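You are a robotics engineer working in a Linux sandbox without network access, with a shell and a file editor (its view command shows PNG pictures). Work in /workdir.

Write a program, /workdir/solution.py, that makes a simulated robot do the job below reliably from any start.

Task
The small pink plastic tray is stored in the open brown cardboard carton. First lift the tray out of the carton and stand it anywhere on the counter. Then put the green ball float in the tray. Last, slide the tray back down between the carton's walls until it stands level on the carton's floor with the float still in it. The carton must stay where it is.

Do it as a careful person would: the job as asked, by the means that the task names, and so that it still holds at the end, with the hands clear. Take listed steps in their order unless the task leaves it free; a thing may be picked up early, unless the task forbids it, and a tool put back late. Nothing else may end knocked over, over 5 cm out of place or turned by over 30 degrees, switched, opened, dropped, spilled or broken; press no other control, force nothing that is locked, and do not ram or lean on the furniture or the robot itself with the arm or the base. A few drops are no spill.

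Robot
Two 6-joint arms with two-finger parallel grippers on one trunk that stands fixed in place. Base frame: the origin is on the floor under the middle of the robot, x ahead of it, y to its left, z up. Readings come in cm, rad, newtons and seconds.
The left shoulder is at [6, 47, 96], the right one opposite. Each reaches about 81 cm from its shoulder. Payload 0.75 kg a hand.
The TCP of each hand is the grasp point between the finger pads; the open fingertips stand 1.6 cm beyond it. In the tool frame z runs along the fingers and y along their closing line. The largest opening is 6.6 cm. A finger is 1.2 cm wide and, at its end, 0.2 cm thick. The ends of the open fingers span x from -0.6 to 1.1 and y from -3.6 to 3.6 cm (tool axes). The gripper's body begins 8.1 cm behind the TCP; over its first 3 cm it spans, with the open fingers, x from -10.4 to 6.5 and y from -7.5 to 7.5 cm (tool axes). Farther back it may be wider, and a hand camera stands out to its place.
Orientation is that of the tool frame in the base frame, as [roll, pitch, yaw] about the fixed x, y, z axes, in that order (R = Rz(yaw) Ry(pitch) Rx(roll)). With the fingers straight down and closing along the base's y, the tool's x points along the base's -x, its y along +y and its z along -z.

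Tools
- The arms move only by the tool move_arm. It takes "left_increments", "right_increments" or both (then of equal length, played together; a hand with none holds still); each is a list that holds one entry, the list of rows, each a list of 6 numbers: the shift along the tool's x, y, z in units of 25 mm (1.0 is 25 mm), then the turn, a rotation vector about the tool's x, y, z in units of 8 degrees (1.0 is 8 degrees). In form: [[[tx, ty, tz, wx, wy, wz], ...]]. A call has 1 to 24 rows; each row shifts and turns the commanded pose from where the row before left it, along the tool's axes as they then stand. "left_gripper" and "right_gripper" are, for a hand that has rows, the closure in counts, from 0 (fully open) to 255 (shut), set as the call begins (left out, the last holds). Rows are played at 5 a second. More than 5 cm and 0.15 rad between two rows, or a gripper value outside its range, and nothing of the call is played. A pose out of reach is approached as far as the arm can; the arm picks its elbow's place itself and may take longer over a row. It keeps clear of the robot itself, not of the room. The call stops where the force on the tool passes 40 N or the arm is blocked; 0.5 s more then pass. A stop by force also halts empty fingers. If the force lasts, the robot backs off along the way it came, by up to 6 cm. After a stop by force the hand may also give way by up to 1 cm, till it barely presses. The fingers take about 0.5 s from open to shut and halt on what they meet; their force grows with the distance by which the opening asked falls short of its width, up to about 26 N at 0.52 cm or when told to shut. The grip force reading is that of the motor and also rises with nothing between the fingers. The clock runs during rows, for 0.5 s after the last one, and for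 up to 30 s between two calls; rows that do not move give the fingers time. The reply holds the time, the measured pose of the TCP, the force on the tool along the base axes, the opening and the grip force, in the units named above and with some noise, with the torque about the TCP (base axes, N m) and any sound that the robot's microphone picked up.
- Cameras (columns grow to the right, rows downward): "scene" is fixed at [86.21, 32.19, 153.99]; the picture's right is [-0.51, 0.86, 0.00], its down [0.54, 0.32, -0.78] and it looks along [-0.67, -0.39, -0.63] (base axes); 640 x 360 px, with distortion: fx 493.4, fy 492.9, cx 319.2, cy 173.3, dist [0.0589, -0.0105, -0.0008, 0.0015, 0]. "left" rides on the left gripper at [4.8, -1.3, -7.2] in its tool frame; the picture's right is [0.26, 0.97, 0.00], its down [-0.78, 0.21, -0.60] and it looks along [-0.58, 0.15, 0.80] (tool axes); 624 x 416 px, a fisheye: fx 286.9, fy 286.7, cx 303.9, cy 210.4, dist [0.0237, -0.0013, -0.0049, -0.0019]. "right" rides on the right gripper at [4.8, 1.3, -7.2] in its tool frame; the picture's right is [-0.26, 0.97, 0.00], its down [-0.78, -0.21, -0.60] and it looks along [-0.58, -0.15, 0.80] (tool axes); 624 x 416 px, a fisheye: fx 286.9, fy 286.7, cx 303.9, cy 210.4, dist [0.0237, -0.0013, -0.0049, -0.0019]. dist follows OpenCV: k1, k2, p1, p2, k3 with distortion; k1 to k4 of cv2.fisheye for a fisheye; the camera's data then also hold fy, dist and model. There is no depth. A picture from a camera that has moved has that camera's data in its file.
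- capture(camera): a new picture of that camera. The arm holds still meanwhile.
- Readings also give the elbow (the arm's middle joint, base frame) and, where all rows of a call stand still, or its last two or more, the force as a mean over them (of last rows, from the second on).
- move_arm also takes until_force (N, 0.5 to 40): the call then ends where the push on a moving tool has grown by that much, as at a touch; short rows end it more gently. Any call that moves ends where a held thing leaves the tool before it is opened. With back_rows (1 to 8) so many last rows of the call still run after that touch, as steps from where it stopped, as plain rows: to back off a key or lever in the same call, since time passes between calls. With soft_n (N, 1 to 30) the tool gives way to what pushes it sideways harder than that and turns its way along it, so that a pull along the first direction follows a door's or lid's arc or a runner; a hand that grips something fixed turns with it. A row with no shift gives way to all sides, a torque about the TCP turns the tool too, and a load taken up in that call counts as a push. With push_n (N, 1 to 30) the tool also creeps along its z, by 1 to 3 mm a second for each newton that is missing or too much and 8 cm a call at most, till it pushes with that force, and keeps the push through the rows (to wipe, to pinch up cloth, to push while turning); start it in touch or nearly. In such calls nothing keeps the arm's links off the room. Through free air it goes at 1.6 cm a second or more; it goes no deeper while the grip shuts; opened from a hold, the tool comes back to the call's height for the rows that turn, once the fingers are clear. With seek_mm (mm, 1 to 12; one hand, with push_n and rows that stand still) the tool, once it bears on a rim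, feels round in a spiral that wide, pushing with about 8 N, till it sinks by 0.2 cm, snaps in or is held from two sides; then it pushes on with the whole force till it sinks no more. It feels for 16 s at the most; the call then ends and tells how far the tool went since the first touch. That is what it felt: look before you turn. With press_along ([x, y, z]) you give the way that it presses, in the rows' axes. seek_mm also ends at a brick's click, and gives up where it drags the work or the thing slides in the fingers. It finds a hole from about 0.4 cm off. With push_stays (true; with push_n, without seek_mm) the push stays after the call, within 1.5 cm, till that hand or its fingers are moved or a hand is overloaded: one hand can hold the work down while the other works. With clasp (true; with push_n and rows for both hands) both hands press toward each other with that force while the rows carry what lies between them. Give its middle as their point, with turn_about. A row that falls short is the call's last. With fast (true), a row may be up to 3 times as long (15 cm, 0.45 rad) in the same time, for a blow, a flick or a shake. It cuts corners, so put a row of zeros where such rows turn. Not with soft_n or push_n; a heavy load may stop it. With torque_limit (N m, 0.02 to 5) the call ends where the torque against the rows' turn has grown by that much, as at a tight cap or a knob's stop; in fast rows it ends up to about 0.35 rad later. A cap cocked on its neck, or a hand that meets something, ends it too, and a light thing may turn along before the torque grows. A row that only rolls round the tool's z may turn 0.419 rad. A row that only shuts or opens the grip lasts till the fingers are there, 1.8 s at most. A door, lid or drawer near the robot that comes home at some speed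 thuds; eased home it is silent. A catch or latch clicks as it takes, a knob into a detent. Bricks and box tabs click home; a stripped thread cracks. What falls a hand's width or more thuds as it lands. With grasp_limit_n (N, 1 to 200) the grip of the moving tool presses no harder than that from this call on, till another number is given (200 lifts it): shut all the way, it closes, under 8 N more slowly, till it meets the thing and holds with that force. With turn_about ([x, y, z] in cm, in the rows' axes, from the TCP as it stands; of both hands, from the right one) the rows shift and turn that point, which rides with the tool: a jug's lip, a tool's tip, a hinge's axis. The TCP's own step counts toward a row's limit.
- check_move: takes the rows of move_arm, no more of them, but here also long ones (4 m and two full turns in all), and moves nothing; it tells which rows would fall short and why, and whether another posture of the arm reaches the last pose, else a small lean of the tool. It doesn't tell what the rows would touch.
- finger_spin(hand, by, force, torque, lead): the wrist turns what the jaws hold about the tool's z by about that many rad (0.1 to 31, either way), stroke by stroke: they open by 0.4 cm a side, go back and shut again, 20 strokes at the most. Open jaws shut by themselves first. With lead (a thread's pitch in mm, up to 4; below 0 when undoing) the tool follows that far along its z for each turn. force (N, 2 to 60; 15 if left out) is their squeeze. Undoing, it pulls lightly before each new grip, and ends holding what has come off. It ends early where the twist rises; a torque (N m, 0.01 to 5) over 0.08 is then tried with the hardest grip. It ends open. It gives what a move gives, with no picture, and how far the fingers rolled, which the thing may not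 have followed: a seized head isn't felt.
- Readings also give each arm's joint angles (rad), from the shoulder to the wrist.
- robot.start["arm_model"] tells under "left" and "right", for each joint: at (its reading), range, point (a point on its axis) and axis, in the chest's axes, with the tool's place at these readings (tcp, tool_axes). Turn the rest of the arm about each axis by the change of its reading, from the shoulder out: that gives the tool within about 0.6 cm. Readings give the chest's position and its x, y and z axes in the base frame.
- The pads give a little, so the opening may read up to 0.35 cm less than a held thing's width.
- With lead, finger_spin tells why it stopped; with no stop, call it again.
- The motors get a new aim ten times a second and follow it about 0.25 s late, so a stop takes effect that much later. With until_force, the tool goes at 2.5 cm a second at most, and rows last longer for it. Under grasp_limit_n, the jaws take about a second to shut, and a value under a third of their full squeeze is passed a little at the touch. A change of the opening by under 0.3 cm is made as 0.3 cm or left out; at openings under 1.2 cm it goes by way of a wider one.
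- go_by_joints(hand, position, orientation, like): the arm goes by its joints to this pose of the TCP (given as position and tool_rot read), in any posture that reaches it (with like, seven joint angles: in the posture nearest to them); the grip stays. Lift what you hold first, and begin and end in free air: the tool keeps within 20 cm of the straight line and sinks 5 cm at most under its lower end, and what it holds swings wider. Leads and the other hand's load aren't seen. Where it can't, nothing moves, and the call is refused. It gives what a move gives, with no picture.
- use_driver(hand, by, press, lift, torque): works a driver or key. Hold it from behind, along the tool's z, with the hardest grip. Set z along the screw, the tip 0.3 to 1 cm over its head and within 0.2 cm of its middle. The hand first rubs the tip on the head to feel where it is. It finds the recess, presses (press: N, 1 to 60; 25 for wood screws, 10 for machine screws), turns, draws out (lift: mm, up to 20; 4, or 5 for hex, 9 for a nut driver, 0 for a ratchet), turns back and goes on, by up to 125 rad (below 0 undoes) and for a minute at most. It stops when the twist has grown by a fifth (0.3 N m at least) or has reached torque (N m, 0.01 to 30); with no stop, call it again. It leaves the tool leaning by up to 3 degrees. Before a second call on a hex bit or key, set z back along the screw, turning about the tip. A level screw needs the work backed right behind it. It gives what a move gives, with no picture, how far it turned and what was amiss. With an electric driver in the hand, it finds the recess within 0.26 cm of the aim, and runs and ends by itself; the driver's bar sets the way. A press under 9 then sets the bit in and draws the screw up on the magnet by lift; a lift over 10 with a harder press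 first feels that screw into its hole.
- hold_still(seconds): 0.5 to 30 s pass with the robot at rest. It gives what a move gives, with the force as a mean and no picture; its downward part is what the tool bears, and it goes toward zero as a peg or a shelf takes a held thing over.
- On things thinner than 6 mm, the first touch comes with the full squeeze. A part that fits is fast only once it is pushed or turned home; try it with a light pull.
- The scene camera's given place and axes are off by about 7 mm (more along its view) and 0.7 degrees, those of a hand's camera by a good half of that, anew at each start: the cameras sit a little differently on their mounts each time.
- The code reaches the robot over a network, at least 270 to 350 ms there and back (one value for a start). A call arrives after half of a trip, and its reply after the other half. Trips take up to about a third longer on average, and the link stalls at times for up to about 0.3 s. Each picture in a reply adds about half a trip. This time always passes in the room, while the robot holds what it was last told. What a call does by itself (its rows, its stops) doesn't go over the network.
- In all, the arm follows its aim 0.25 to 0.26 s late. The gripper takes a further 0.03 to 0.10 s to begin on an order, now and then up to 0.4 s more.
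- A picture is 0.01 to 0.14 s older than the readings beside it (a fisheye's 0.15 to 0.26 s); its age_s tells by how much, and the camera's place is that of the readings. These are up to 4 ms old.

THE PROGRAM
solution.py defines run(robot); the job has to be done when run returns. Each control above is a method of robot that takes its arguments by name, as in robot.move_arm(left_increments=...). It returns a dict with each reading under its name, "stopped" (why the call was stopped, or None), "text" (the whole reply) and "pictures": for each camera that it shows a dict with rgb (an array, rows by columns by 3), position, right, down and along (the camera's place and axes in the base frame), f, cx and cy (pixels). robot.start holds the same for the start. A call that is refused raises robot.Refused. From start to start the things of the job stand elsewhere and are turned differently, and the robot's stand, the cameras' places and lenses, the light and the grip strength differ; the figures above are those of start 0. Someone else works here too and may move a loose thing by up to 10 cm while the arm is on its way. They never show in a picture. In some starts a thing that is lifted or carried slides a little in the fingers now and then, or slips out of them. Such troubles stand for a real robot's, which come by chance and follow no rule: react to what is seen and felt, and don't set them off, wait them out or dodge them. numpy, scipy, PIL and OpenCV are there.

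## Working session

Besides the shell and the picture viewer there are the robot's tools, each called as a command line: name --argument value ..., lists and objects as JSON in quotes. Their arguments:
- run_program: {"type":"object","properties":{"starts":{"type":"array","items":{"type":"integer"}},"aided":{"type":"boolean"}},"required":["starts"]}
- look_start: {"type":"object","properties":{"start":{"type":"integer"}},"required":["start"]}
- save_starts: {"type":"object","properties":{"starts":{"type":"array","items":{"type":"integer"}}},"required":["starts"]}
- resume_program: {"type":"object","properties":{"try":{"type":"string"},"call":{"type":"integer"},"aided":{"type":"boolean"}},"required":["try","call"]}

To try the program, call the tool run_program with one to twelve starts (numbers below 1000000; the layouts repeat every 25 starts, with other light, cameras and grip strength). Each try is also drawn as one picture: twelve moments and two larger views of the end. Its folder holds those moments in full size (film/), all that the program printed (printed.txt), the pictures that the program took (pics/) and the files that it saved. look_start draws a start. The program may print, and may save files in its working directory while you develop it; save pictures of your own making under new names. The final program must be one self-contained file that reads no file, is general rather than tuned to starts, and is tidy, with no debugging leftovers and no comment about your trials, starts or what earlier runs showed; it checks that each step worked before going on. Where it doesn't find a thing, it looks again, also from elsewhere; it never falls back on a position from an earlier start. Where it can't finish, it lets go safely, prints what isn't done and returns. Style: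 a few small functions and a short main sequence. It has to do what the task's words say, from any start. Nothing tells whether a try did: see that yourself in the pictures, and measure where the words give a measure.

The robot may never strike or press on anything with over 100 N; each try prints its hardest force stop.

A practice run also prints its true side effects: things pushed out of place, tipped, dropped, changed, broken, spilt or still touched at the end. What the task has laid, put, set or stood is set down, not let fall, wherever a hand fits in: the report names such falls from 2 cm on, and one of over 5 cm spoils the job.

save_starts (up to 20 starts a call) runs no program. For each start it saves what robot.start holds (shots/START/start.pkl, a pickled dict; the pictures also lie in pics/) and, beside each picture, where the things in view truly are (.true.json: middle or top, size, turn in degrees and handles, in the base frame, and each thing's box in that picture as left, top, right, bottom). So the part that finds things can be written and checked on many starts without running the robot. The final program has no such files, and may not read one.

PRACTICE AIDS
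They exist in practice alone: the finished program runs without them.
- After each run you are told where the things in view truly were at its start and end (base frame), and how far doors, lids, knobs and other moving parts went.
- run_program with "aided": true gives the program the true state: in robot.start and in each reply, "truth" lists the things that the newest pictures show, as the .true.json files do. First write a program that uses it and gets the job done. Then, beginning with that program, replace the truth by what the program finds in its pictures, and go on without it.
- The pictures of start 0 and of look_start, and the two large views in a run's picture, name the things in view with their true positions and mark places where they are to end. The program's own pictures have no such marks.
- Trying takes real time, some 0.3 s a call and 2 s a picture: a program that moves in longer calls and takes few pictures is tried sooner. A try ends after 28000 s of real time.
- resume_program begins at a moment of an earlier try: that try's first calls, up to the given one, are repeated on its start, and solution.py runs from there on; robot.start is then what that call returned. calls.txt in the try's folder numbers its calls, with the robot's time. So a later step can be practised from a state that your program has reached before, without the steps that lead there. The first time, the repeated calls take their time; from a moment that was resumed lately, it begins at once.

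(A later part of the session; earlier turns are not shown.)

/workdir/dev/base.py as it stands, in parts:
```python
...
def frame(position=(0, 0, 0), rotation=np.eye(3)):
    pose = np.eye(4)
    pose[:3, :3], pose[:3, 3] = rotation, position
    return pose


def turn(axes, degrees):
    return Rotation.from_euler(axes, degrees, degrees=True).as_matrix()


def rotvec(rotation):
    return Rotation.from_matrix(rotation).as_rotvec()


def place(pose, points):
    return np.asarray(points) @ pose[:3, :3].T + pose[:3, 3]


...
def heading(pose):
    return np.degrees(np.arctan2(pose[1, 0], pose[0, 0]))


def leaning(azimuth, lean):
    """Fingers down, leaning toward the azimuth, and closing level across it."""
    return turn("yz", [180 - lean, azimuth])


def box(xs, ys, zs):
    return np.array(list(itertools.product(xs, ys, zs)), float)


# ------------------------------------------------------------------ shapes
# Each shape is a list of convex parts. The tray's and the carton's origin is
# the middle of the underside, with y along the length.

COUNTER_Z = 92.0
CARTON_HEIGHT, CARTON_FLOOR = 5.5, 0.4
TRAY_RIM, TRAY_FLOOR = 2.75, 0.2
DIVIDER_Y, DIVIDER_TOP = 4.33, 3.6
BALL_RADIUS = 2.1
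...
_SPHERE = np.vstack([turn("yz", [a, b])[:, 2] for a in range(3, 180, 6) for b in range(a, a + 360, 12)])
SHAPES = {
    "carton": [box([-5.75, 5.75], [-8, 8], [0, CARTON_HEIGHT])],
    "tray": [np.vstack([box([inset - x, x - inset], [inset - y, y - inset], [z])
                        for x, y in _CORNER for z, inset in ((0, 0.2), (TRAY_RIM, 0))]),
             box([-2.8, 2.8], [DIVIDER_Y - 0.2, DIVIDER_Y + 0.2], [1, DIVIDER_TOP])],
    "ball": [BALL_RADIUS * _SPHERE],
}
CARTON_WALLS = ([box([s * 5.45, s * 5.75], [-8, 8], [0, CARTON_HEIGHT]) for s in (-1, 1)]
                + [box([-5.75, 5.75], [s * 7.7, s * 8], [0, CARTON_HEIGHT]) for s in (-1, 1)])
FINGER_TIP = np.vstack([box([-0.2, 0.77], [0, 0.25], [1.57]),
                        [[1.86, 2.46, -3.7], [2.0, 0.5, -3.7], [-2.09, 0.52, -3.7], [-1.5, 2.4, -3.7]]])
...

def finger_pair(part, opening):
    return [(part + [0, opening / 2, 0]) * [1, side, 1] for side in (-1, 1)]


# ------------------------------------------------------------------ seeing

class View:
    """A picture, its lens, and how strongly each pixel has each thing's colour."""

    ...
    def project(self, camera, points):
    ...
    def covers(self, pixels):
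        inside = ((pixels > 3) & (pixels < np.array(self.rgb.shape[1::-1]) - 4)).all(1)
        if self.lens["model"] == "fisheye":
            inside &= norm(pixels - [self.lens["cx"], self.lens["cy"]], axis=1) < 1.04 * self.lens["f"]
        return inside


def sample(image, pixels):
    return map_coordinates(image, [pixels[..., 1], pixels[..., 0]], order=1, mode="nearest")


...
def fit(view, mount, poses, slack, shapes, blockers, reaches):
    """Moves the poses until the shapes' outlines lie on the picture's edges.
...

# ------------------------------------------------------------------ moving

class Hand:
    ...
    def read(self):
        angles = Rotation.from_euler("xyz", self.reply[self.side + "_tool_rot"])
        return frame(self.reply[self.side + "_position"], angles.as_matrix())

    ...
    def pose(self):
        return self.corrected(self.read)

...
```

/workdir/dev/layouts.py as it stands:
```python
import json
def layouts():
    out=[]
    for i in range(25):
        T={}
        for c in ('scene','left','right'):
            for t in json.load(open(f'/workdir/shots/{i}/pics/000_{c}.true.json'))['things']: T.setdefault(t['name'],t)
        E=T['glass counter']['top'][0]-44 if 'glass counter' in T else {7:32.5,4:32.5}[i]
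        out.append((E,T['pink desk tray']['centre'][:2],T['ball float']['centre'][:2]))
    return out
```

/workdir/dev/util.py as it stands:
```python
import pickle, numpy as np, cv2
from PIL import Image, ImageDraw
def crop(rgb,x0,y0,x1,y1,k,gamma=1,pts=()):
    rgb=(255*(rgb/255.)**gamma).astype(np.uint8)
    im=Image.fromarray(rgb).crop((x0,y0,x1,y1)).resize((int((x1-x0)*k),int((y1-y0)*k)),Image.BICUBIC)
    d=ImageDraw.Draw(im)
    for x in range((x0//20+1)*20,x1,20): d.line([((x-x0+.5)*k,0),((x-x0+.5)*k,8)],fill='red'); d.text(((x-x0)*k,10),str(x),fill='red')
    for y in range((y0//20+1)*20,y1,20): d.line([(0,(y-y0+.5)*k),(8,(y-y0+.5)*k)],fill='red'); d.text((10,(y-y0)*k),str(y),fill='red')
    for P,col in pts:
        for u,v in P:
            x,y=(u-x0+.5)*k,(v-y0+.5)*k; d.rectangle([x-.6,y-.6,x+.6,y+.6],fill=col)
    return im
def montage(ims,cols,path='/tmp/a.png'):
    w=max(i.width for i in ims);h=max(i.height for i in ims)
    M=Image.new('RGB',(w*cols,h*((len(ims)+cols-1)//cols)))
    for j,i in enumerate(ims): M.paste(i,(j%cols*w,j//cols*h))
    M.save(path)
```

View /tmp/a.png

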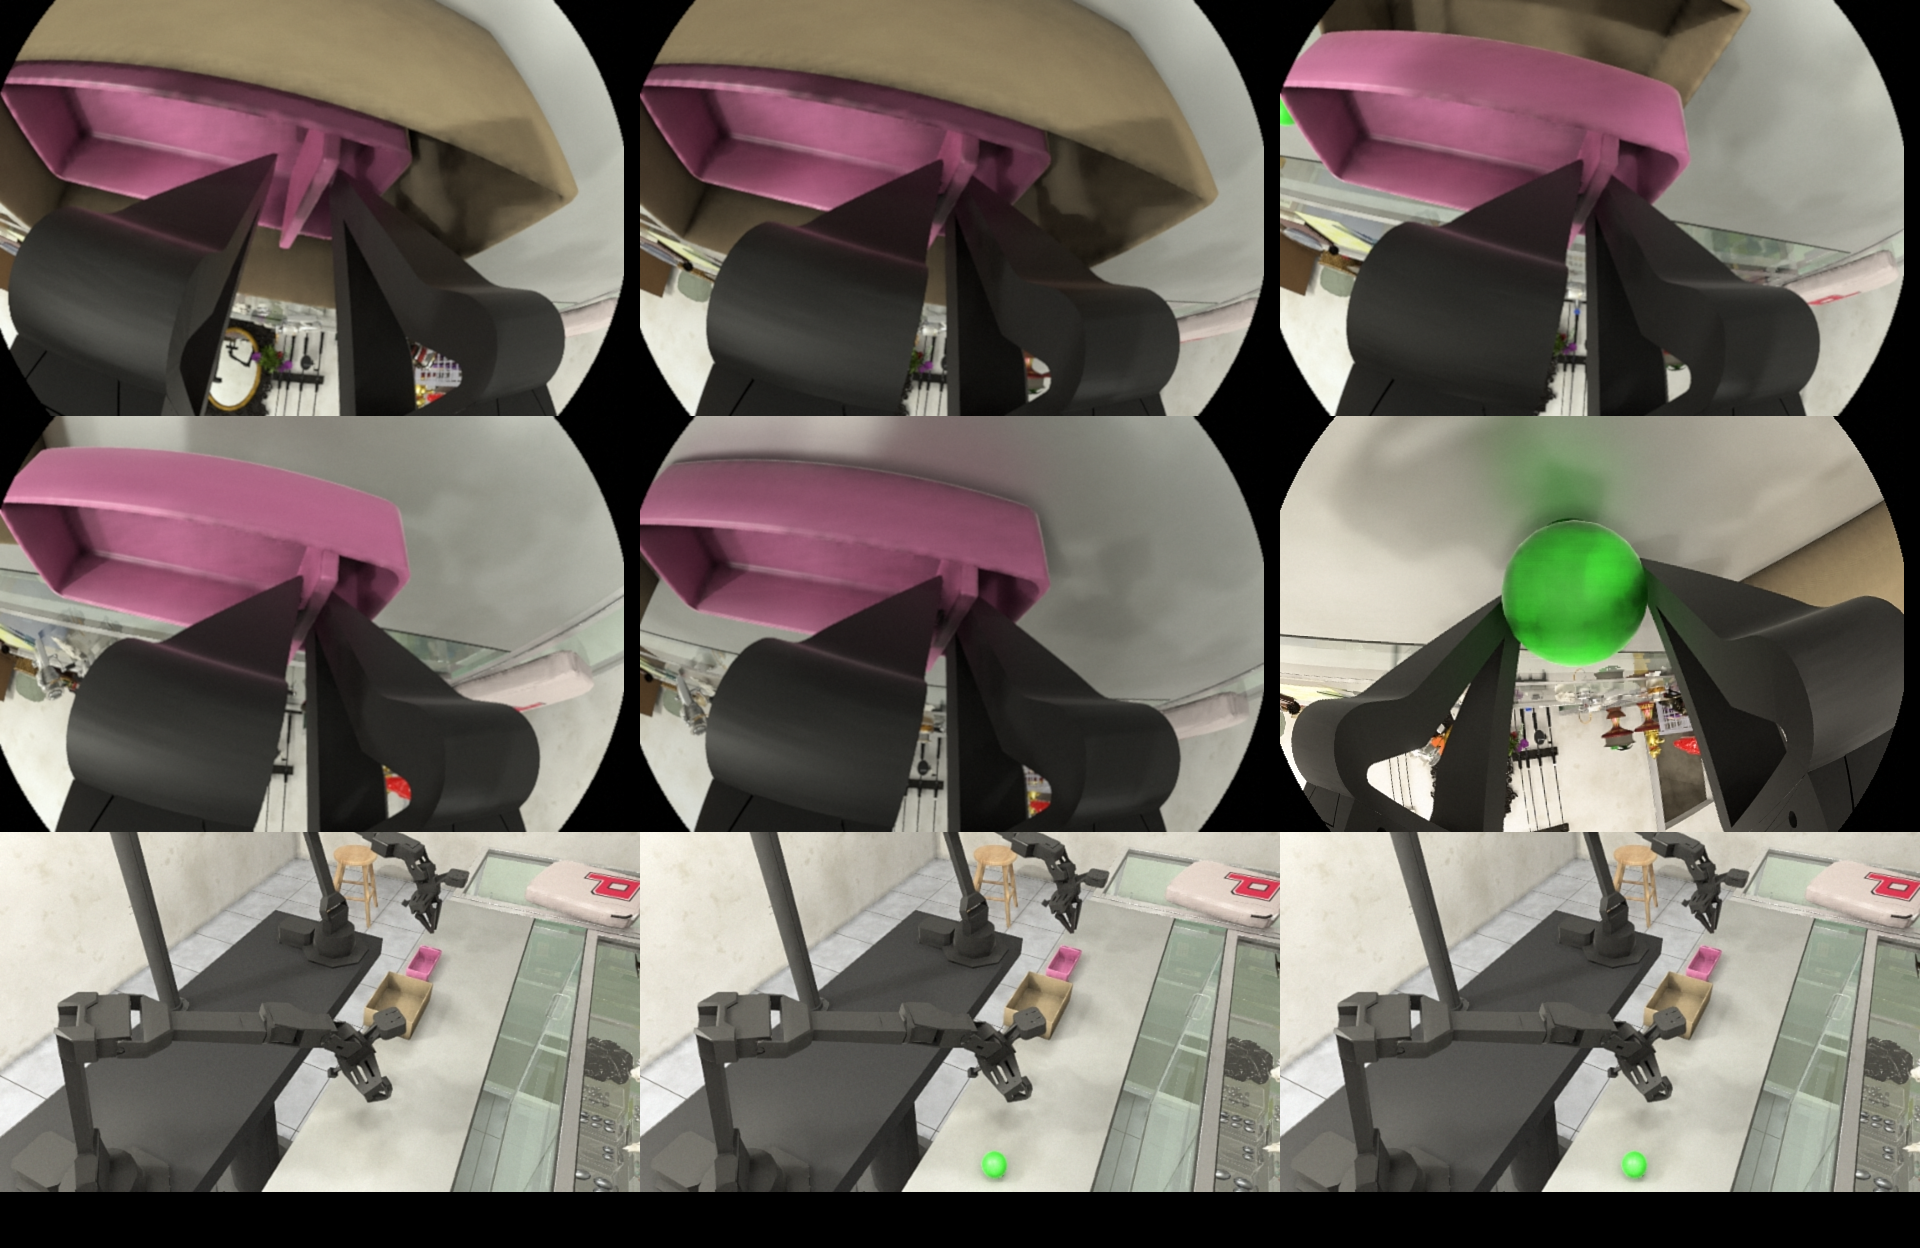

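```bash
cd /workdir/dev; cat > lag.py <<'E'
import pickle,sys,numpy as np
from base import *
np.set_printoptions(precision=2,suppress=True,linewidth=200)
def fk(m,q):
    T=np.eye(4)
    for a,p,d in zip(np.array(m['axis']),np.array(m['point']),np.array(q)-m['at']):
        R=Rotation.from_rotvec(a*d).as_matrix(); T=T@frame(p-R@p,R)
    return frame([0,0,96])@T@frame(m['tcp'],Rotation.from_matrix(np.array(m['tool_axes']).T).as_matrix())
def ik(m,T,q):
    q=np.array(q,float)
    for _ in range(20):
        def e(q): F=fk(m,q); return np.r_[F[:3,3]-T[:3,3],20*rotvec(F[:3,:3]@T[:3,:3].T)]
        r=e(q);J=np.array([(e(q+1e-5*d)-r)/1e-5 for d in np.eye(7)]).T; q-=np.linalg.solve(J.T@J+1e-1*np.eye(7),J.T@r)
    return q
if __name__=='__main__':
  D=pickle.load(open(sys.argv[1]+'/log.pkl','rb')); s=D['start']; h=sys.argv[2]; m=s['arm_model'][h]
  rd=lambda r: frame(r[h+'_position'],Rotation.from_euler('xyz',r[h+'_tool_rot']).as_matrix())
  C=frame(s[h+'_position'],leaning(0,0)); qp=np.array(s[h+'_joint angles']); qcp=qp
  for i,(n,k,r) in enumerate(D['log']):
    if h+'_increments' in k:
        for row in k[h+'_increments'][0]: C=C@frame(np.array(row[:3])*2.5,Rotation.from_rotvec(np.radians(np.array(row[3:])*8)).as_matrix())
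        q=np.array(r[h+'_joint angles']); qc=ik(m,C,q); J=[0,1,3,4,5,6]
        print(i+1,'lagxyz',(C-rd(r))[:3,3],'dcmd',np.degrees(qc-qcp)[J].round(1),'lag',np.degrees(qc-q)[J].round(1),'F',r[h+'_force']); qp=q;qcp=qc
E
python3 lag.py ../runs/004_start0 left;python3 lag.py ../runs/004_start9 right
```

```text
1 lagxyz [ 0.24 -0.11 -0.53] dcmd [  2.8  12.1   8.7 -11.7 -31.1   3.1] lag [ 0.   0.4  0.5 -0.3 -0.9 -0.1] F [1.4, 0.2, 6.3]
3 lagxyz [ 0.18 -0.08 -0.33] dcmd [ 0.  0. -0. -0.  0.  0.] lag [-0.1  0.3  0.2  0.1 -0.5 -0.2] F [1.2, -0.9, 5.3]
4 lagxyz [ 0.1  -0.04 -0.51] dcmd [ -6.8   0.8  10.3  -6.4 -14.4   0. ] lag [-0.   0.2  0.7 -0.3 -1.   0.4] F [0.7, -1.9, 6.4]
5 lagxyz [ 0.02 -0.21 -0.2 ] dcmd [ 0.1 -0.2  0.7 -0.2 -0.6  0.4] lag [ 0.2  0.   0.5 -0.2 -1.   0.5] F [3.8, -3.2, 5.3]
6 lagxyz [ 0.03 -0.15  0.16] dcmd [ 0.2 -0.3 -0.1  0.  -0.1  0.2] lag [ 0.2 -0.3  0.3 -0.2 -0.7  0.2] F [1.3, -1.5, 2.2]
7 lagxyz [ 0.05 -0.08  0.54] dcmd [-0.1 -0.3 -0.2  0.   0.2 -0.3] lag [ 0.1 -0.6  0.1 -0.2 -0.5  0.2] F [3.6, -4.2, 2.1]
9 lagxyz [ 0.3  -0.05 -0.5 ] dcmd [-1.1  1.8  2.4 -0.5 -5.1  0.6] lag [-0.2  0.7  0.1 -0.1 -0.8  0.3] F [0.5, -2.0, 5.7]
10 lagxyz [ 0.27 -0.14 -0.48] dcmd [-0.3  1.3 -0.   0.1 -0.3  0.1] lag [-0.2  0.9 -0.5  0.1 -0.2 -0. ] F [0.5, -1.4, 6.1]
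12 lagxyz [ 0.33 -0.24 -0.1 ] dcmd [-0.3  1.8 -0.1 -0.5 -1.3  0.5] lag [ 0.   0.6 -0.6 -0.5 -0.4  0.7] F [-8.7, 6.9, -0.1]
13 lagxyz [ 0.24 -0.12 -0.39] dcmd [-0.3  1.2  0.3 -0.9 -2.1  0.9] lag [-0.   0.7 -0.2 -0.4 -0.5  0.5] F [-1.3, 0.0, 4.8]
14 lagxyz [ 0.17 -0.11 -0.5 ] dcmd [-0.1 -0.   0.5  0.2 -0.3 -0.3] lag [-0.   0.6 -0.  -0.1 -0.6  0.1] F [1.0, -3.4, 5.8]
16 lagxyz [ 0.16 -0.1  -0.43] dcmd [ 0. -0.  0.  0.  0.  0.] lag [-0.   0.6 -0.  -0.2 -0.5  0.2] F [-3.6, 1.8, 4.8]
18 lagxyz [ 0.23 -0.18  0.73] dcmd [ 0.  -1.  -2.4  0.6  3.2 -1.3] lag [-0.  -0.5 -0.5 -0.1 -0.1 -0.2] F [-6.8, 7.2, -6.0]
19 lagxyz [ 0.22 -0.2   1.62] dcmd [-0.  -1.  -0.5  0.1  0.4 -0.3] lag [-0.  -1.5 -0.6 -0.1 -0.2  0.2] F [0.0, 1.6, -7.0]
20 lagxyz [ 0.19 -0.18  1.88] dcmd [ 0.  -1.   0.  -0.  -0.1  0.4] lag [ 0.1 -1.8 -0.5 -0.2 -0.4  0.1] F [3.8, -1.9, -6.2]
22 lagxyz [0.03 0.08 1.91] dcmd [ 1.3 -0.7 -8.4 -1.8 10.1 -2.6] lag [ 0.2 -1.9 -0.4 -0.6 -0.2  0.4] F [1.2, 0.2, -7.5]
24 lagxyz [-0.1   0.21  0.88] dcmd [-27.  -21.5  29.    8.4 -15.2 -26. ] lag [-0.3 -1.6  0.6 -0.  -0.9 -0.1] F [13.9, -5.9, 3.3]
25 lagxyz [-0.01  0.19  0.72] dcmd [ 0.2  0.3  0.6 -0.9 -0.2  0.2] lag [-0.1 -1.2  0.5 -0.7 -0.8  0.1] F [12.3, -4.7, 3.9]
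27 lagxyz [ 0.22  0.05 -0.39] dcmd [ 0.2  3.1  6.7 -2.4 -9.   3.2] lag [-0.   0.7  0.1 -0.7 -0.7  0.3] F [-0.5, 0.9, 5.2]
28 lagxyz [ 0.21 -0.01 -0.31] dcmd [ 0.1  1.7 -0.3  0.1  0.2  0.3] lag [ 0.   0.6 -0.2 -0.2 -0.2  0.3] F [-2.1, 0.1, 4.1]
30 lagxyz [ 0.04  0.13 -0.69] dcmd [-0.3  1.6  2.8  0.8 -4.4 -1.7] lag [-0.2  0.8  0.4 -0.1 -0.7 -0.4] F [1.6, -0.6, 7.0]
31 lagxyz [-0.01  0.2  -0.74] dcmd [-0.2  0.1  0.6  0.1 -0.5 -0.7] lag [-0.3  0.9  0.3 -0.1 -0.3 -1. ] F [1.1, -1.5, 7.2]
33 lagxyz [ 0.1   0.16 -0.43] dcmd [ 0. -0.  0.  0.  0.  0.] lag [-0.1  0.6  0.1 -0.5 -0.3  0.2] F [-0.9, -0.9, 4.7]
35 lagxyz [ 0.34 -0.02  1.34] dcmd [  0.1  -4.7 -10.5   2.8  14.8  -4.4] lag [ 0.  -0.9 -1.1 -0.4  0.2  0.1] F [1.1, -1.3, -8.1]
35 lagxyz [-0.02  0.44  0.46] dcmd [ 53.8  35.3 -13.1  -4.3 -47.5  10.1] lag [ 0.1 -0.1 -0.5  0.5 -0.5 -0.4] F [-9.6, -12.6, -4.0]
38 lagxyz [0.05 0.34 0.45] dcmd [  0.2   6.1  -2.3  -3.4 -14.1   1.5] lag [-0.  -0.4  0.2  0.5 -1.4 -0.2] F [-10.0, -13.4, -3.5]
39 lagxyz [ 0.03 -0.13  0.25] dcmd [-0.2 -0.3  0.8 -0.2 -0.8  0.5] lag [-0.2 -0.7  0.9  0.4 -1.   0.3] F [1.1, 3.9, 5.8]
40 lagxyz [ 0.09 -0.14  1.01] dcmd [-0.2 -0.4  0.7 -0.   0.3  0.3] lag [-0.3 -1.   0.1  0.7 -0.2 -0.3] F [2.2, 3.8, 0.5]
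41 lagxyz [ 0.17 -0.01  1.7 ] dcmd [-0.1 -0.4 -0.8  0.4  0.7 -0.7] lag [-0.2 -1.4 -0.2  0.4 -0.5 -0.5] F [-3.8, -5.2, -5.5]
43 lagxyz [0.3  0.24 0.46] dcmd [-0.5  6.  -4.7  1.  -2.  -1.7] lag [-0.2 -0.1 -0.1  0.6 -1.2 -0.4] F [-11.3, -14.0, -2.5]
44 lagxyz [ 0.08 -0.02  0.01] dcmd [ 0.   1.3  0.3 -0.  -0.9  0.4] lag [-0.2 -0.1  0.4  0.5 -0.5 -0. ] F [-0.1, 0.4, 5.1]
45 lagxyz [-0.02 -0.11 -0.06] dcmd [ 0.  -0.   0.5  0.1  0.6  0.2] lag [-0.2 -0.3  0.5  0.6 -0.2  0. ] F [-0.6, 1.2, 5.7]
47 lagxyz [0.34 0.25 0.65] dcmd [-0.2  4.4 -2.4  0.2 -2.  -0.1] lag [-0.3  0.  -0.7  0.9 -0.3 -0.4] F [-11.0, -14.5, -0.8]
48 lagxyz [0.25 0.27 0.66] dcmd [-0.1  0.1 -1.2  0.1 -0.1 -0.2] lag [-0.1 -0.1 -0.6  0.1 -0.5  0.1] F [-12.7, -14.6, -0.3]
50 lagxyz [0.   0.09 0.56] dcmd [-0.  0. -0.  0.  0. -0.] lag [-0.  -0.4 -0.2  0.4  0.1  0.1] F [4.7, 6.1, 5.7]
52 lagxyz [0.06 0.23 2.17] dcmd [-0.  -1.1 -3.9  0.5  5.  -0.8] lag [-0.  -1.5 -0.6  0.4 -0.2 -0.3] F [-5.3, -7.3, -5.6]
53 lagxyz [-0.01  0.21  3.31] dcmd [-0.  -1.3 -0.2  0.2 -0.4 -0.4] lag [-0.1 -2.8 -0.2  0.6 -0.8 -0.3] F [1.4, 2.6, -8.2]
54 lagxyz [-0.03 -0.05  2.84] dcmd [-0.1 -1.2  0.3  0.3 -0.5 -0.2] lag [-0.1 -2.7  0.3  0.4 -0.7 -0. ] F [12.6, 16.4, 1.1]
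55 lagxyz [-0.06 -0.13  2.43] dcmd [ 0.   0.2  0.4 -0.5  0.1  0.6] lag [-0.1 -2.4  0.4  0.2 -0.6  0.2] F [12.4, 18.4, 0.8]
57 lagxyz [-0.02 -0.26  1.86] dcmd [ -6.6 -19.9  31.2   3.9  -9.8  -8.3] lag [-0.5 -2.3  0.4  1.1 -0.4 -1.1] F [10.8, 13.1, 0.8]
59 lagxyz [ 0.04 -0.07  1.53] dcmd [-0.3  0.3  0.5  0.5 -0.5 -1.3] lag [-0.3 -1.7  0.3  0.8 -0.7 -0.9] F [9.6, 12.5, 0.4]
60 lagxyz [-0.01  0.01  1.16] dcmd [ 0.1  0.5  0.  -0.2 -0.5  0. ] lag [-0.1 -1.3  0.2  0.6 -0.5 -0.6] F [8.0, 8.7, 2.0]
61 lagxyz [0.01 0.26 0.85] dcmd [ 0.2  0.5 -0.3 -0.4  0.5  0.6] lag [ 0.1 -0.7 -0.1  0.6 -0.5 -0.1] F [-0.5, -1.7, -2.7]
62 lagxyz [0.04 0.34 0.46] dcmd [ 0.1  0.6 -0.2  0.3 -0.2  0.1] lag [ 0.1 -0.2 -0.3  0.6 -0.5 -0.1] F [-3.0, -3.1, 2.1]
64 lagxyz [0.09 0.36 0.51] dcmd [-0. -0.  0.  0. -0. -0.] lag [ 0.1 -0.2 -0.2  0.5 -0.7 -0.1] F [0.0, 0.2, 0.0]
71 lagxyz [-0.14  0.1   2.23] dcmd [ -0.1  -3.1 -11.3   0.4  14.4  -0.6] lag [-0.  -1.7 -1.   0.6  0.2 -0.3] F [2.0, 1.6, -8.2]
```

```bash
cd /workdir/dev; python3 - <<'E'
s=open('base.py').read()
head=s[:s.index('# ------------------------------------------------------------------ moving')]
open('base_old.py','w').write(s)
head=head.replace('''COUNTER_Z = 92.0
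''','''SEARCH_HEIGHT = 92.0
''').replace('''CARTON_WALLS = ([box([s * 5.45, s * 5.75], [-8, 8], [0, CARTON_HEIGHT]) for s in (-1, 1)]
                + [box([-5.75, 5.75], [s * 7.7, s * 8], [0, CARTON_HEIGHT]) for s in (-1, 1)])
''','''WALLS = {"carton": walls(5.75, 8, CARTON_HEIGHT, 0.3),
         "tray": walls(3, 6.5, TRAY_RIM, 0.2) + SHAPES["tray"][1:],
         "ball": [1.05 * BALL_RADIUS * _SPHERE[::11]]}
CARTON_SHADE = box([-5, 5], [-7.5, 7.5], [0, 2.4])
''').replace('''    return np.array(list(itertools.product(xs, ys, zs)), float)
''','''    return np.array(list(itertools.product(xs, ys, zs)), float)


def walls(x, y, height, thickness):
    return [part for s in (-1, 1) for part in (box([s * (x - thickness), s * x], [-y, y], [0, height]),
                                               box([-x, x], [s * (y - thickness), s * y], [0, height]))]
''').replace('''def leaning(''','''def tilt(pose):
    return np.degrees(np.arccos(pose[2, 2].clip(-1, 1)))


def step_between(a, b):
    return np.r_[b[:3, 3] - a[:3, 3], rotvec(b[:3, :3] @ a[:3, :3].T)]


def leaning(''').replace('''def finger_pair(part, opening):
    return [(part + [0, opening / 2, 0]) * [1, side, 1] for side in (-1, 1)]
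''','''def finger_pair(part, opening):
    return [(part + [0, opening / 2, 0]) * [1, side, 1] for side in (-1, 1)]


def skeleton(part, count=7):
    """Points on the lines between a part's corners."""
    return np.unique(np.vstack([np.linspace(a, b, count) for a, b in itertools.combinations(part, 2)]).round(2), axis=0)
''')
open('p1.py','w').write(head)
E
cat > p2.py <<'E'
def good(count):
    matched, expected = count
    return matched >= max(18, 0.6 * expected)


def colour_blobs(view, camera, name, height):
    """Middles of the patches of a thing's colour, laid out on a level plane."""
    grid = box(np.arange(15, 90, 0.4), np.arange(-70, 70, 0.4), [height])
    pixels = view.project(camera, grid)
    colour = view.colour[name] + (view.colour["tray"] if name == "carton" else 0)
    mask = view.covers(pixels) & (sample(colour / (view.rgb.max(2) + 20), pixels) > COLOUR_SHARE[name])
    mask = cv2.morphologyEx(mask.reshape(-1, 350).astype(np.uint8), cv2.MORPH_CLOSE, np.ones((3, 3)))
    count, labels = cv2.connectedComponents(mask)
    patches = [grid[labels.ravel() == i] for i in range(1, count)]
    footprint = np.ptp(SHAPES[name][0], axis=0)[:2].prod() / 0.4 ** 2
    return [(p.min(0) + p.max(0)) / 2 for p in patches if 0.15 * footprint < len(p) < 4 * footprint]


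def divider_evidence(view, camera, tray):
    """How clearly a bright ridge runs where this pose has the divider's top."""
    lines = box(np.linspace(-2, 2, 15), DIVIDER_Y + np.arange(-0.8, 0.81, 0.1), [DIVIDER_TOP])
    pixels = view.project(camera, place(tray, lines))
    profile = np.median(np.log(sample(view.rgb[..., 0], pixels) + 20).reshape(15, -1), axis=0)
    return (profile[5:-5] - np.maximum(profile[:-10], profile[10:])).max() * view.covers(pixels).all()


def counter_edge(view, camera, carton):
    """The first long straight edge between the carton and the robot, as a frame with x onto the counter."""
    depths, scores = np.arange(-2.5, -26, -0.2), []
    lines = [frame(carton[:3, 3], turn("z", angle)) for angle in range(-12, 13)]
    for line in lines:
        pixels = view.project(camera, place(line, box(depths, np.arange(-24, 25), [0])))
        rgb = np.stack([sample(view.rgb[..., c], pixels) for c in range(3)], -1).reshape(len(depths), -1, 3)
        change = gaussian_filter1d(np.log(rgb + 20), 1, axis=0, order=1)
        change[~view.covers(pixels).reshape(len(depths), -1)] = 0
        scores.append(np.quantile(abs(change).max(2), 0.4, axis=1))
    scores = np.array(scores)
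    return scores, depths


E
cat > t_scene.py <<'E'
import sys,pickle,json,time
exec(open('p1.py').read()); COLOUR_SHARE={"carton":.1,"tray":.15,"ball":.25}; exec(open('p2.py').read())
from layouts import layouts
from util import *
np.set_printoptions(precision=2,suppress=True,linewidth=200)
LY=layouts()
for i in range(30):
    s=pickle.load(open(f'../shots/{i}/start.pkl','rb')); v=View(s['pictures']['scene']); E,c,b=LY[i%25]; P={'rig':v.pose}; out=[]; t=time.time()
    for name,h in(('carton',2.75),('tray',2.5),('ball',2.1)):
        R=[]
        B=colour_blobs(v,v.pose,name,92+h)
        for m in B:
            for yaw in ((0,) if name=='ball' else (20,65,110,155)):
                def blockers(n,now): return [place(now[o],w) for o in now if o not in(n,'rig') for w in WALLS[o]]+([place(now['carton'],CARTON_SHADE)] if n=='tray' else [])
                sl={'carton':[2,2,1,0,0,.3],'tray':[2,2,.5,.02,.02,.3],'ball':[2,2,.5,0,0,0]}[name]
                p,seen=fit(v,np.eye(4),{**P,name:frame(m-[0,0,h*(name!='ball')],turn('z',yaw))},{name:sl},{name:SHAPES[name]},blockers,(16,12,8,5,3,3))
                R.append((good(seen[name]),seen[name],p[name]))
        R.sort(key=lambda r:r[:2],reverse=True); p=R[0][2]; P[name]=p
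        out.append(f"{name} nb{len(B)} ok{sum(r[0] for r in R)} {R[0][1]} {p[:3,3]-[*(b if name=='ball' else c),{'carton':92,'tray':92.4,'ball':94.1}[name]]} {(heading(p)+90)%180-90:.1f}")
    T=P['tray']; T=T if abs(heading(T))<90 else T@frame([0,0,0],turn('z',180))
    print(i,*out,'div %.2f %.2f'%(divider_evidence(v,v.pose,T),divider_evidence(v,v.pose,T@frame([0,0,0],turn('z',180)))),round(time.time()-t,1))
E
python3 t_scene.py
```

```text
0 carton nb1 ok2 (40, 55) [ 0.98  0.59 -1.23] -0.2 tray nb1 ok2 (28, 28) [ 1.41  0.72 -0.68] -0.8 ball nb1 ok1 (52, 52) [ 1.4   0.95 -0.12] 0.0 div 0.46 -0.11 0.5
1 carton nb3 ok2 (38, 59) [-0.99 -1.29 -2.4 ] -0.6 tray nb1 ok2 (25, 26) [-0.26 -0.21 -0.47] -0.7 ball nb2 ok1 (53, 53) [-0.56 -0.1  -0.4 ] 0.0 div 0.32 -0.13 0.7
2 carton nb1 ok2 (39, 55) [ 1.18 -0.01 -1.08] 0.3 tray nb1 ok2 (26, 26) [ 1.61 -0.13 -0.57] -0.1 ball nb2 ok1 (49, 49) [ 1.6   0.03 -0.24] 0.0 div 0.34 0.02 0.5
3 carton nb1 ok2 (51, 62) [ 1.48  0.43 -0.81] -0.5 tray nb1 ok2 (32, 33) [ 1.65  0.4  -0.52] -0.4 ball nb1 ok1 (56, 56) [1.74 0.51 0.03] 0.0 div 0.41 -0.03 0.4
4 carton nb3 ok2 (40, 40) [ 0.25 -0.51 -0.9 ] -0.1 tray nb1 ok0 (17, 17) [-0.06 -1.11 -0.45] 0.2 ball nb2 ok1 (54, 54) [-0.46 -1.47  0.3 ] 0.0 div 0.13 0.01 0.5
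5 carton nb1 ok2 (35, 51) [-1.02  1.07 -0.94] -0.4 tray nb1 ok2 (24, 24) [-0.76  0.87 -0.45] -0.3 ball nb1 ok1 (54, 54) [-0.8   0.76 -0.05] 0.0 div 0.28 -0.02 0.3
6 carton nb1 ok2 (48, 60) [-1.72  0.66 -0.28] -0.5 tray nb1 ok2 (25, 25) [-1.84  0.74 -0.3 ] -0.4 ball nb1 ok1 (57, 57) [-1.56  0.35  0.4 ] 0.0 div 0.29 -0.00 0.4
7 carton nb1 ok2 (38, 52) [ 0.67  0.37 -0.23] 1.0 tray nb1 ok2 (22, 22) [ 0.43  0.48 -0.4 ] 1.0 ball nb1 ok1 (57, 57) [1.   0.12 0.3 ] 0.0 div 0.29 -0.00 0.3
8 carton nb2 ok2 (46, 56) [-1.46 -0.36 -1.19] -0.1 tray nb1 ok2 (20, 20) [-1.05 -1.15 -0.5 ] -0.2 ball nb1 ok1 (50, 50) [-0.64 -1.59  0.44] 0.0 div 0.27 0.02 0.3
9 carton nb1 ok2 (39, 40) [-1.31  0.37 -1.91] 1.2 tray nb1 ok0 (17, 23) [-0.94 -1.56 -0.54] 1.0 ball nb1 ok1 (53, 53) [-0.78 -1.37  0.09] 0.0 div 0.10 -0.01 0.3
10 carton nb5 ok2 (35, 55) [ 0.84  0.01 -1.28] 0.2 tray nb1 ok2 (19, 21) [ 0.58  0.97 -0.5 ] 0.5 ball nb2 ok1 (42, 48) [ 0.5   1.18 -0.34] 0.0 div 0.16 -0.06 0.7
11 carton nb1 ok2 (56, 57) [ 1.08 -0.75 -0.17] -0.7 tray nb1 ok2 (22, 22) [ 1.03 -0.56 -0.36] -0.8 ball nb1 ok1 (55, 55) [ 1.05 -1.24  0.55] 0.0 div 0.30 0.00 0.4
12 carton nb1 ok2 (39, 56) [-1.54  0.56 -0.49] 0.1 tray nb1 ok2 (25, 25) [-1.36  0.45 -0.31] 0.4 ball nb1 ok1 (60, 60) [-1.03  0.28  0.26] 0.0 div 0.35 0.02 0.4
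13 carton nb2 ok2 (39, 39) [-0.97  0.79 -0.08] -0.0 tray nb1 ok2 (20, 20) [-0.97  1.13 -0.48] 0.3 ball nb1 ok1 (51, 51) [-0.98  0.5   0.14] 0.0 div 0.17 -0.00 0.5
14 carton nb1 ok1 (38, 63) [ 0.51 -0.25 -1.16] 0.2 tray nb1 ok2 (26, 26) [ 1.02 -0.13 -0.7 ] 0.0 ball nb1 ok1 (51, 51) [ 1.22  0.08 -0.16] 0.0 div 0.65 -0.11 0.4
15 carton nb2 ok2 (36, 45) [-0.91 -0.93 -0.81] 0.3 tray nb1 ok0 (16, 16) [-0.54 -1.52 -0.48] 0.7 ball nb1 ok1 (52, 52) [-0.21 -1.55 -0.03] 0.0 div 0.20 -0.02 0.5
16 carton nb1 ok2 (40, 41) [ 0.88  0.03 -1.07] -0.2 tray nb1 ok2 (18, 18) [ 0.99 -0.54 -0.47] -0.1 ball nb1 ok1 (54, 54) [ 1.07 -0.98  0.36] 0.0 div 0.17 -0.01 0.4
17 carton nb1 ok2 (35, 48) [-1.33  0.75 -0.42] 0.9 tray nb1 ok1 (18, 18) [-1.56  0.85 -0.47] 0.9 ball nb1 ok1 (49, 49) [-0.79  0.34  0.12] 0.0 div 0.25 0.01 0.4
18 carton nb3 ok0 (11, 40) [ 37.13 -42.84   0.24] -88.6 tray nb1 ok0 (13, 38) [ 2.46  0.67 -0.64] -87.3 ball nb3 ok2 (54, 54) [-0.68 -0.94 -0.21] 0.0 div -0.07 -0.05 0.7
19 carton nb2 ok2 (40, 54) [1.02 1.44 0.2 ] -0.4 tray nb1 ok0 (4, 18) [ 1.2   0.81 -0.41] 56.1 ball nb2 ok1 (56, 56) [0.64 1.39 0.25] 0.0 div -0.09 0.04 0.5
20 carton nb1 ok2 (46, 61) [ 0.14  0.36 -0.8 ] 0.6 tray nb1 ok2 (28, 28) [ 0.4   0.4  -0.65] -0.1 ball nb1 ok1 (53, 53) [ 0.63  0.62 -0.15] 0.0 div 0.57 -0.07 0.3
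21 carton nb2 ok2 (40, 56) [-1.19 -0.31 -0.63] -0.1 tray nb1 ok2 (29, 29) [-1.07 -0.3  -0.33] -0.1 ball nb2 ok1 (57, 57) [-1.06 -0.18 -0.04] 0.0 div 0.55 -0.07 0.4
22 carton nb1 ok2 (47, 61) [-0.22  0.24  0.  ] 0.5 tray nb1 ok2 (24, 24) [-0.66  0.53 -0.35] 0.4 ball nb1 ok1 (56, 56) [ 0.1  -0.05  0.5 ] 0.0 div 0.31 -0.01 0.4
23 carton nb1 ok2 (48, 52) [-1.25  0.17 -2.01] -0.0 tray nb1 ok2 (21, 21) [ 0.07 -0.89 -0.46] -0.4 ball nb1 ok1 (56, 56) [-0.28 -0.27 -0.33] 0.0 div 0.29 0.02 0.4
24 carton nb1 ok2 (43, 62) [ 0.43  0.19 -0.95] -0.2 tray nb1 ok2 (25, 25) [ 0.76 -0.05 -0.48] -0.1 ball nb1 ok1 (53, 53) [ 1.02 -0.16  0.14] 0.0 div 0.34 0.00 0.4
25 carton nb1 ok2 (43, 63) [ 0.13 -0.33  0.45] -0.0 tray nb1 ok0 (1, 1) [ 0.67 -0.3  -0.47] 12.2 ball nb1 ok1 (54, 54) [ 0.14 -0.42  0.45] 0.0 div 0.17 -0.02 0.3
26 carton nb2 ok2 (55, 57) [-0.56 -0.2  -1.47] -0.6 tray nb1 ok2 (22, 22) [-0.25 -1.09 -0.47] -0.4 ball nb1 ok1 (53, 53) [-0.27 -1.13  0.18] 0.0 div 0.25 -0.01 0.5
27 carton nb1 ok2 (40, 62) [ 0.38 -0.84  0.49] 0.8 tray nb1 ok0 (1, 1) [ 0.92 -0.54 -0.44] 14.2 ball nb1 ok1 (54, 54) [ 0.39 -0.81  0.36] 0.0 div 0.20 -0.03 0.4
28 carton nb1 ok2 (54, 57) [ 0.28 -0.24 -0.52] -0.0 tray nb1 ok2 (24, 24) [ 0.32 -0.3  -0.35] -0.2 ball nb1 ok1 (58, 58) [ 0.47 -0.78  0.41] 0.0 div 0.37 0.00 0.4
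29 carton nb1 ok2 (37, 52) [ 0.92 -0.45 -1.15] 1.2 tray nb1 ok2 (23, 23) [ 1.4  -0.84 -0.5 ] 1.6 ball nb1 ok1 (57, 57) [ 1.87 -0.71  0.07] 0.0 div 0.26 -0.02 0.4
```

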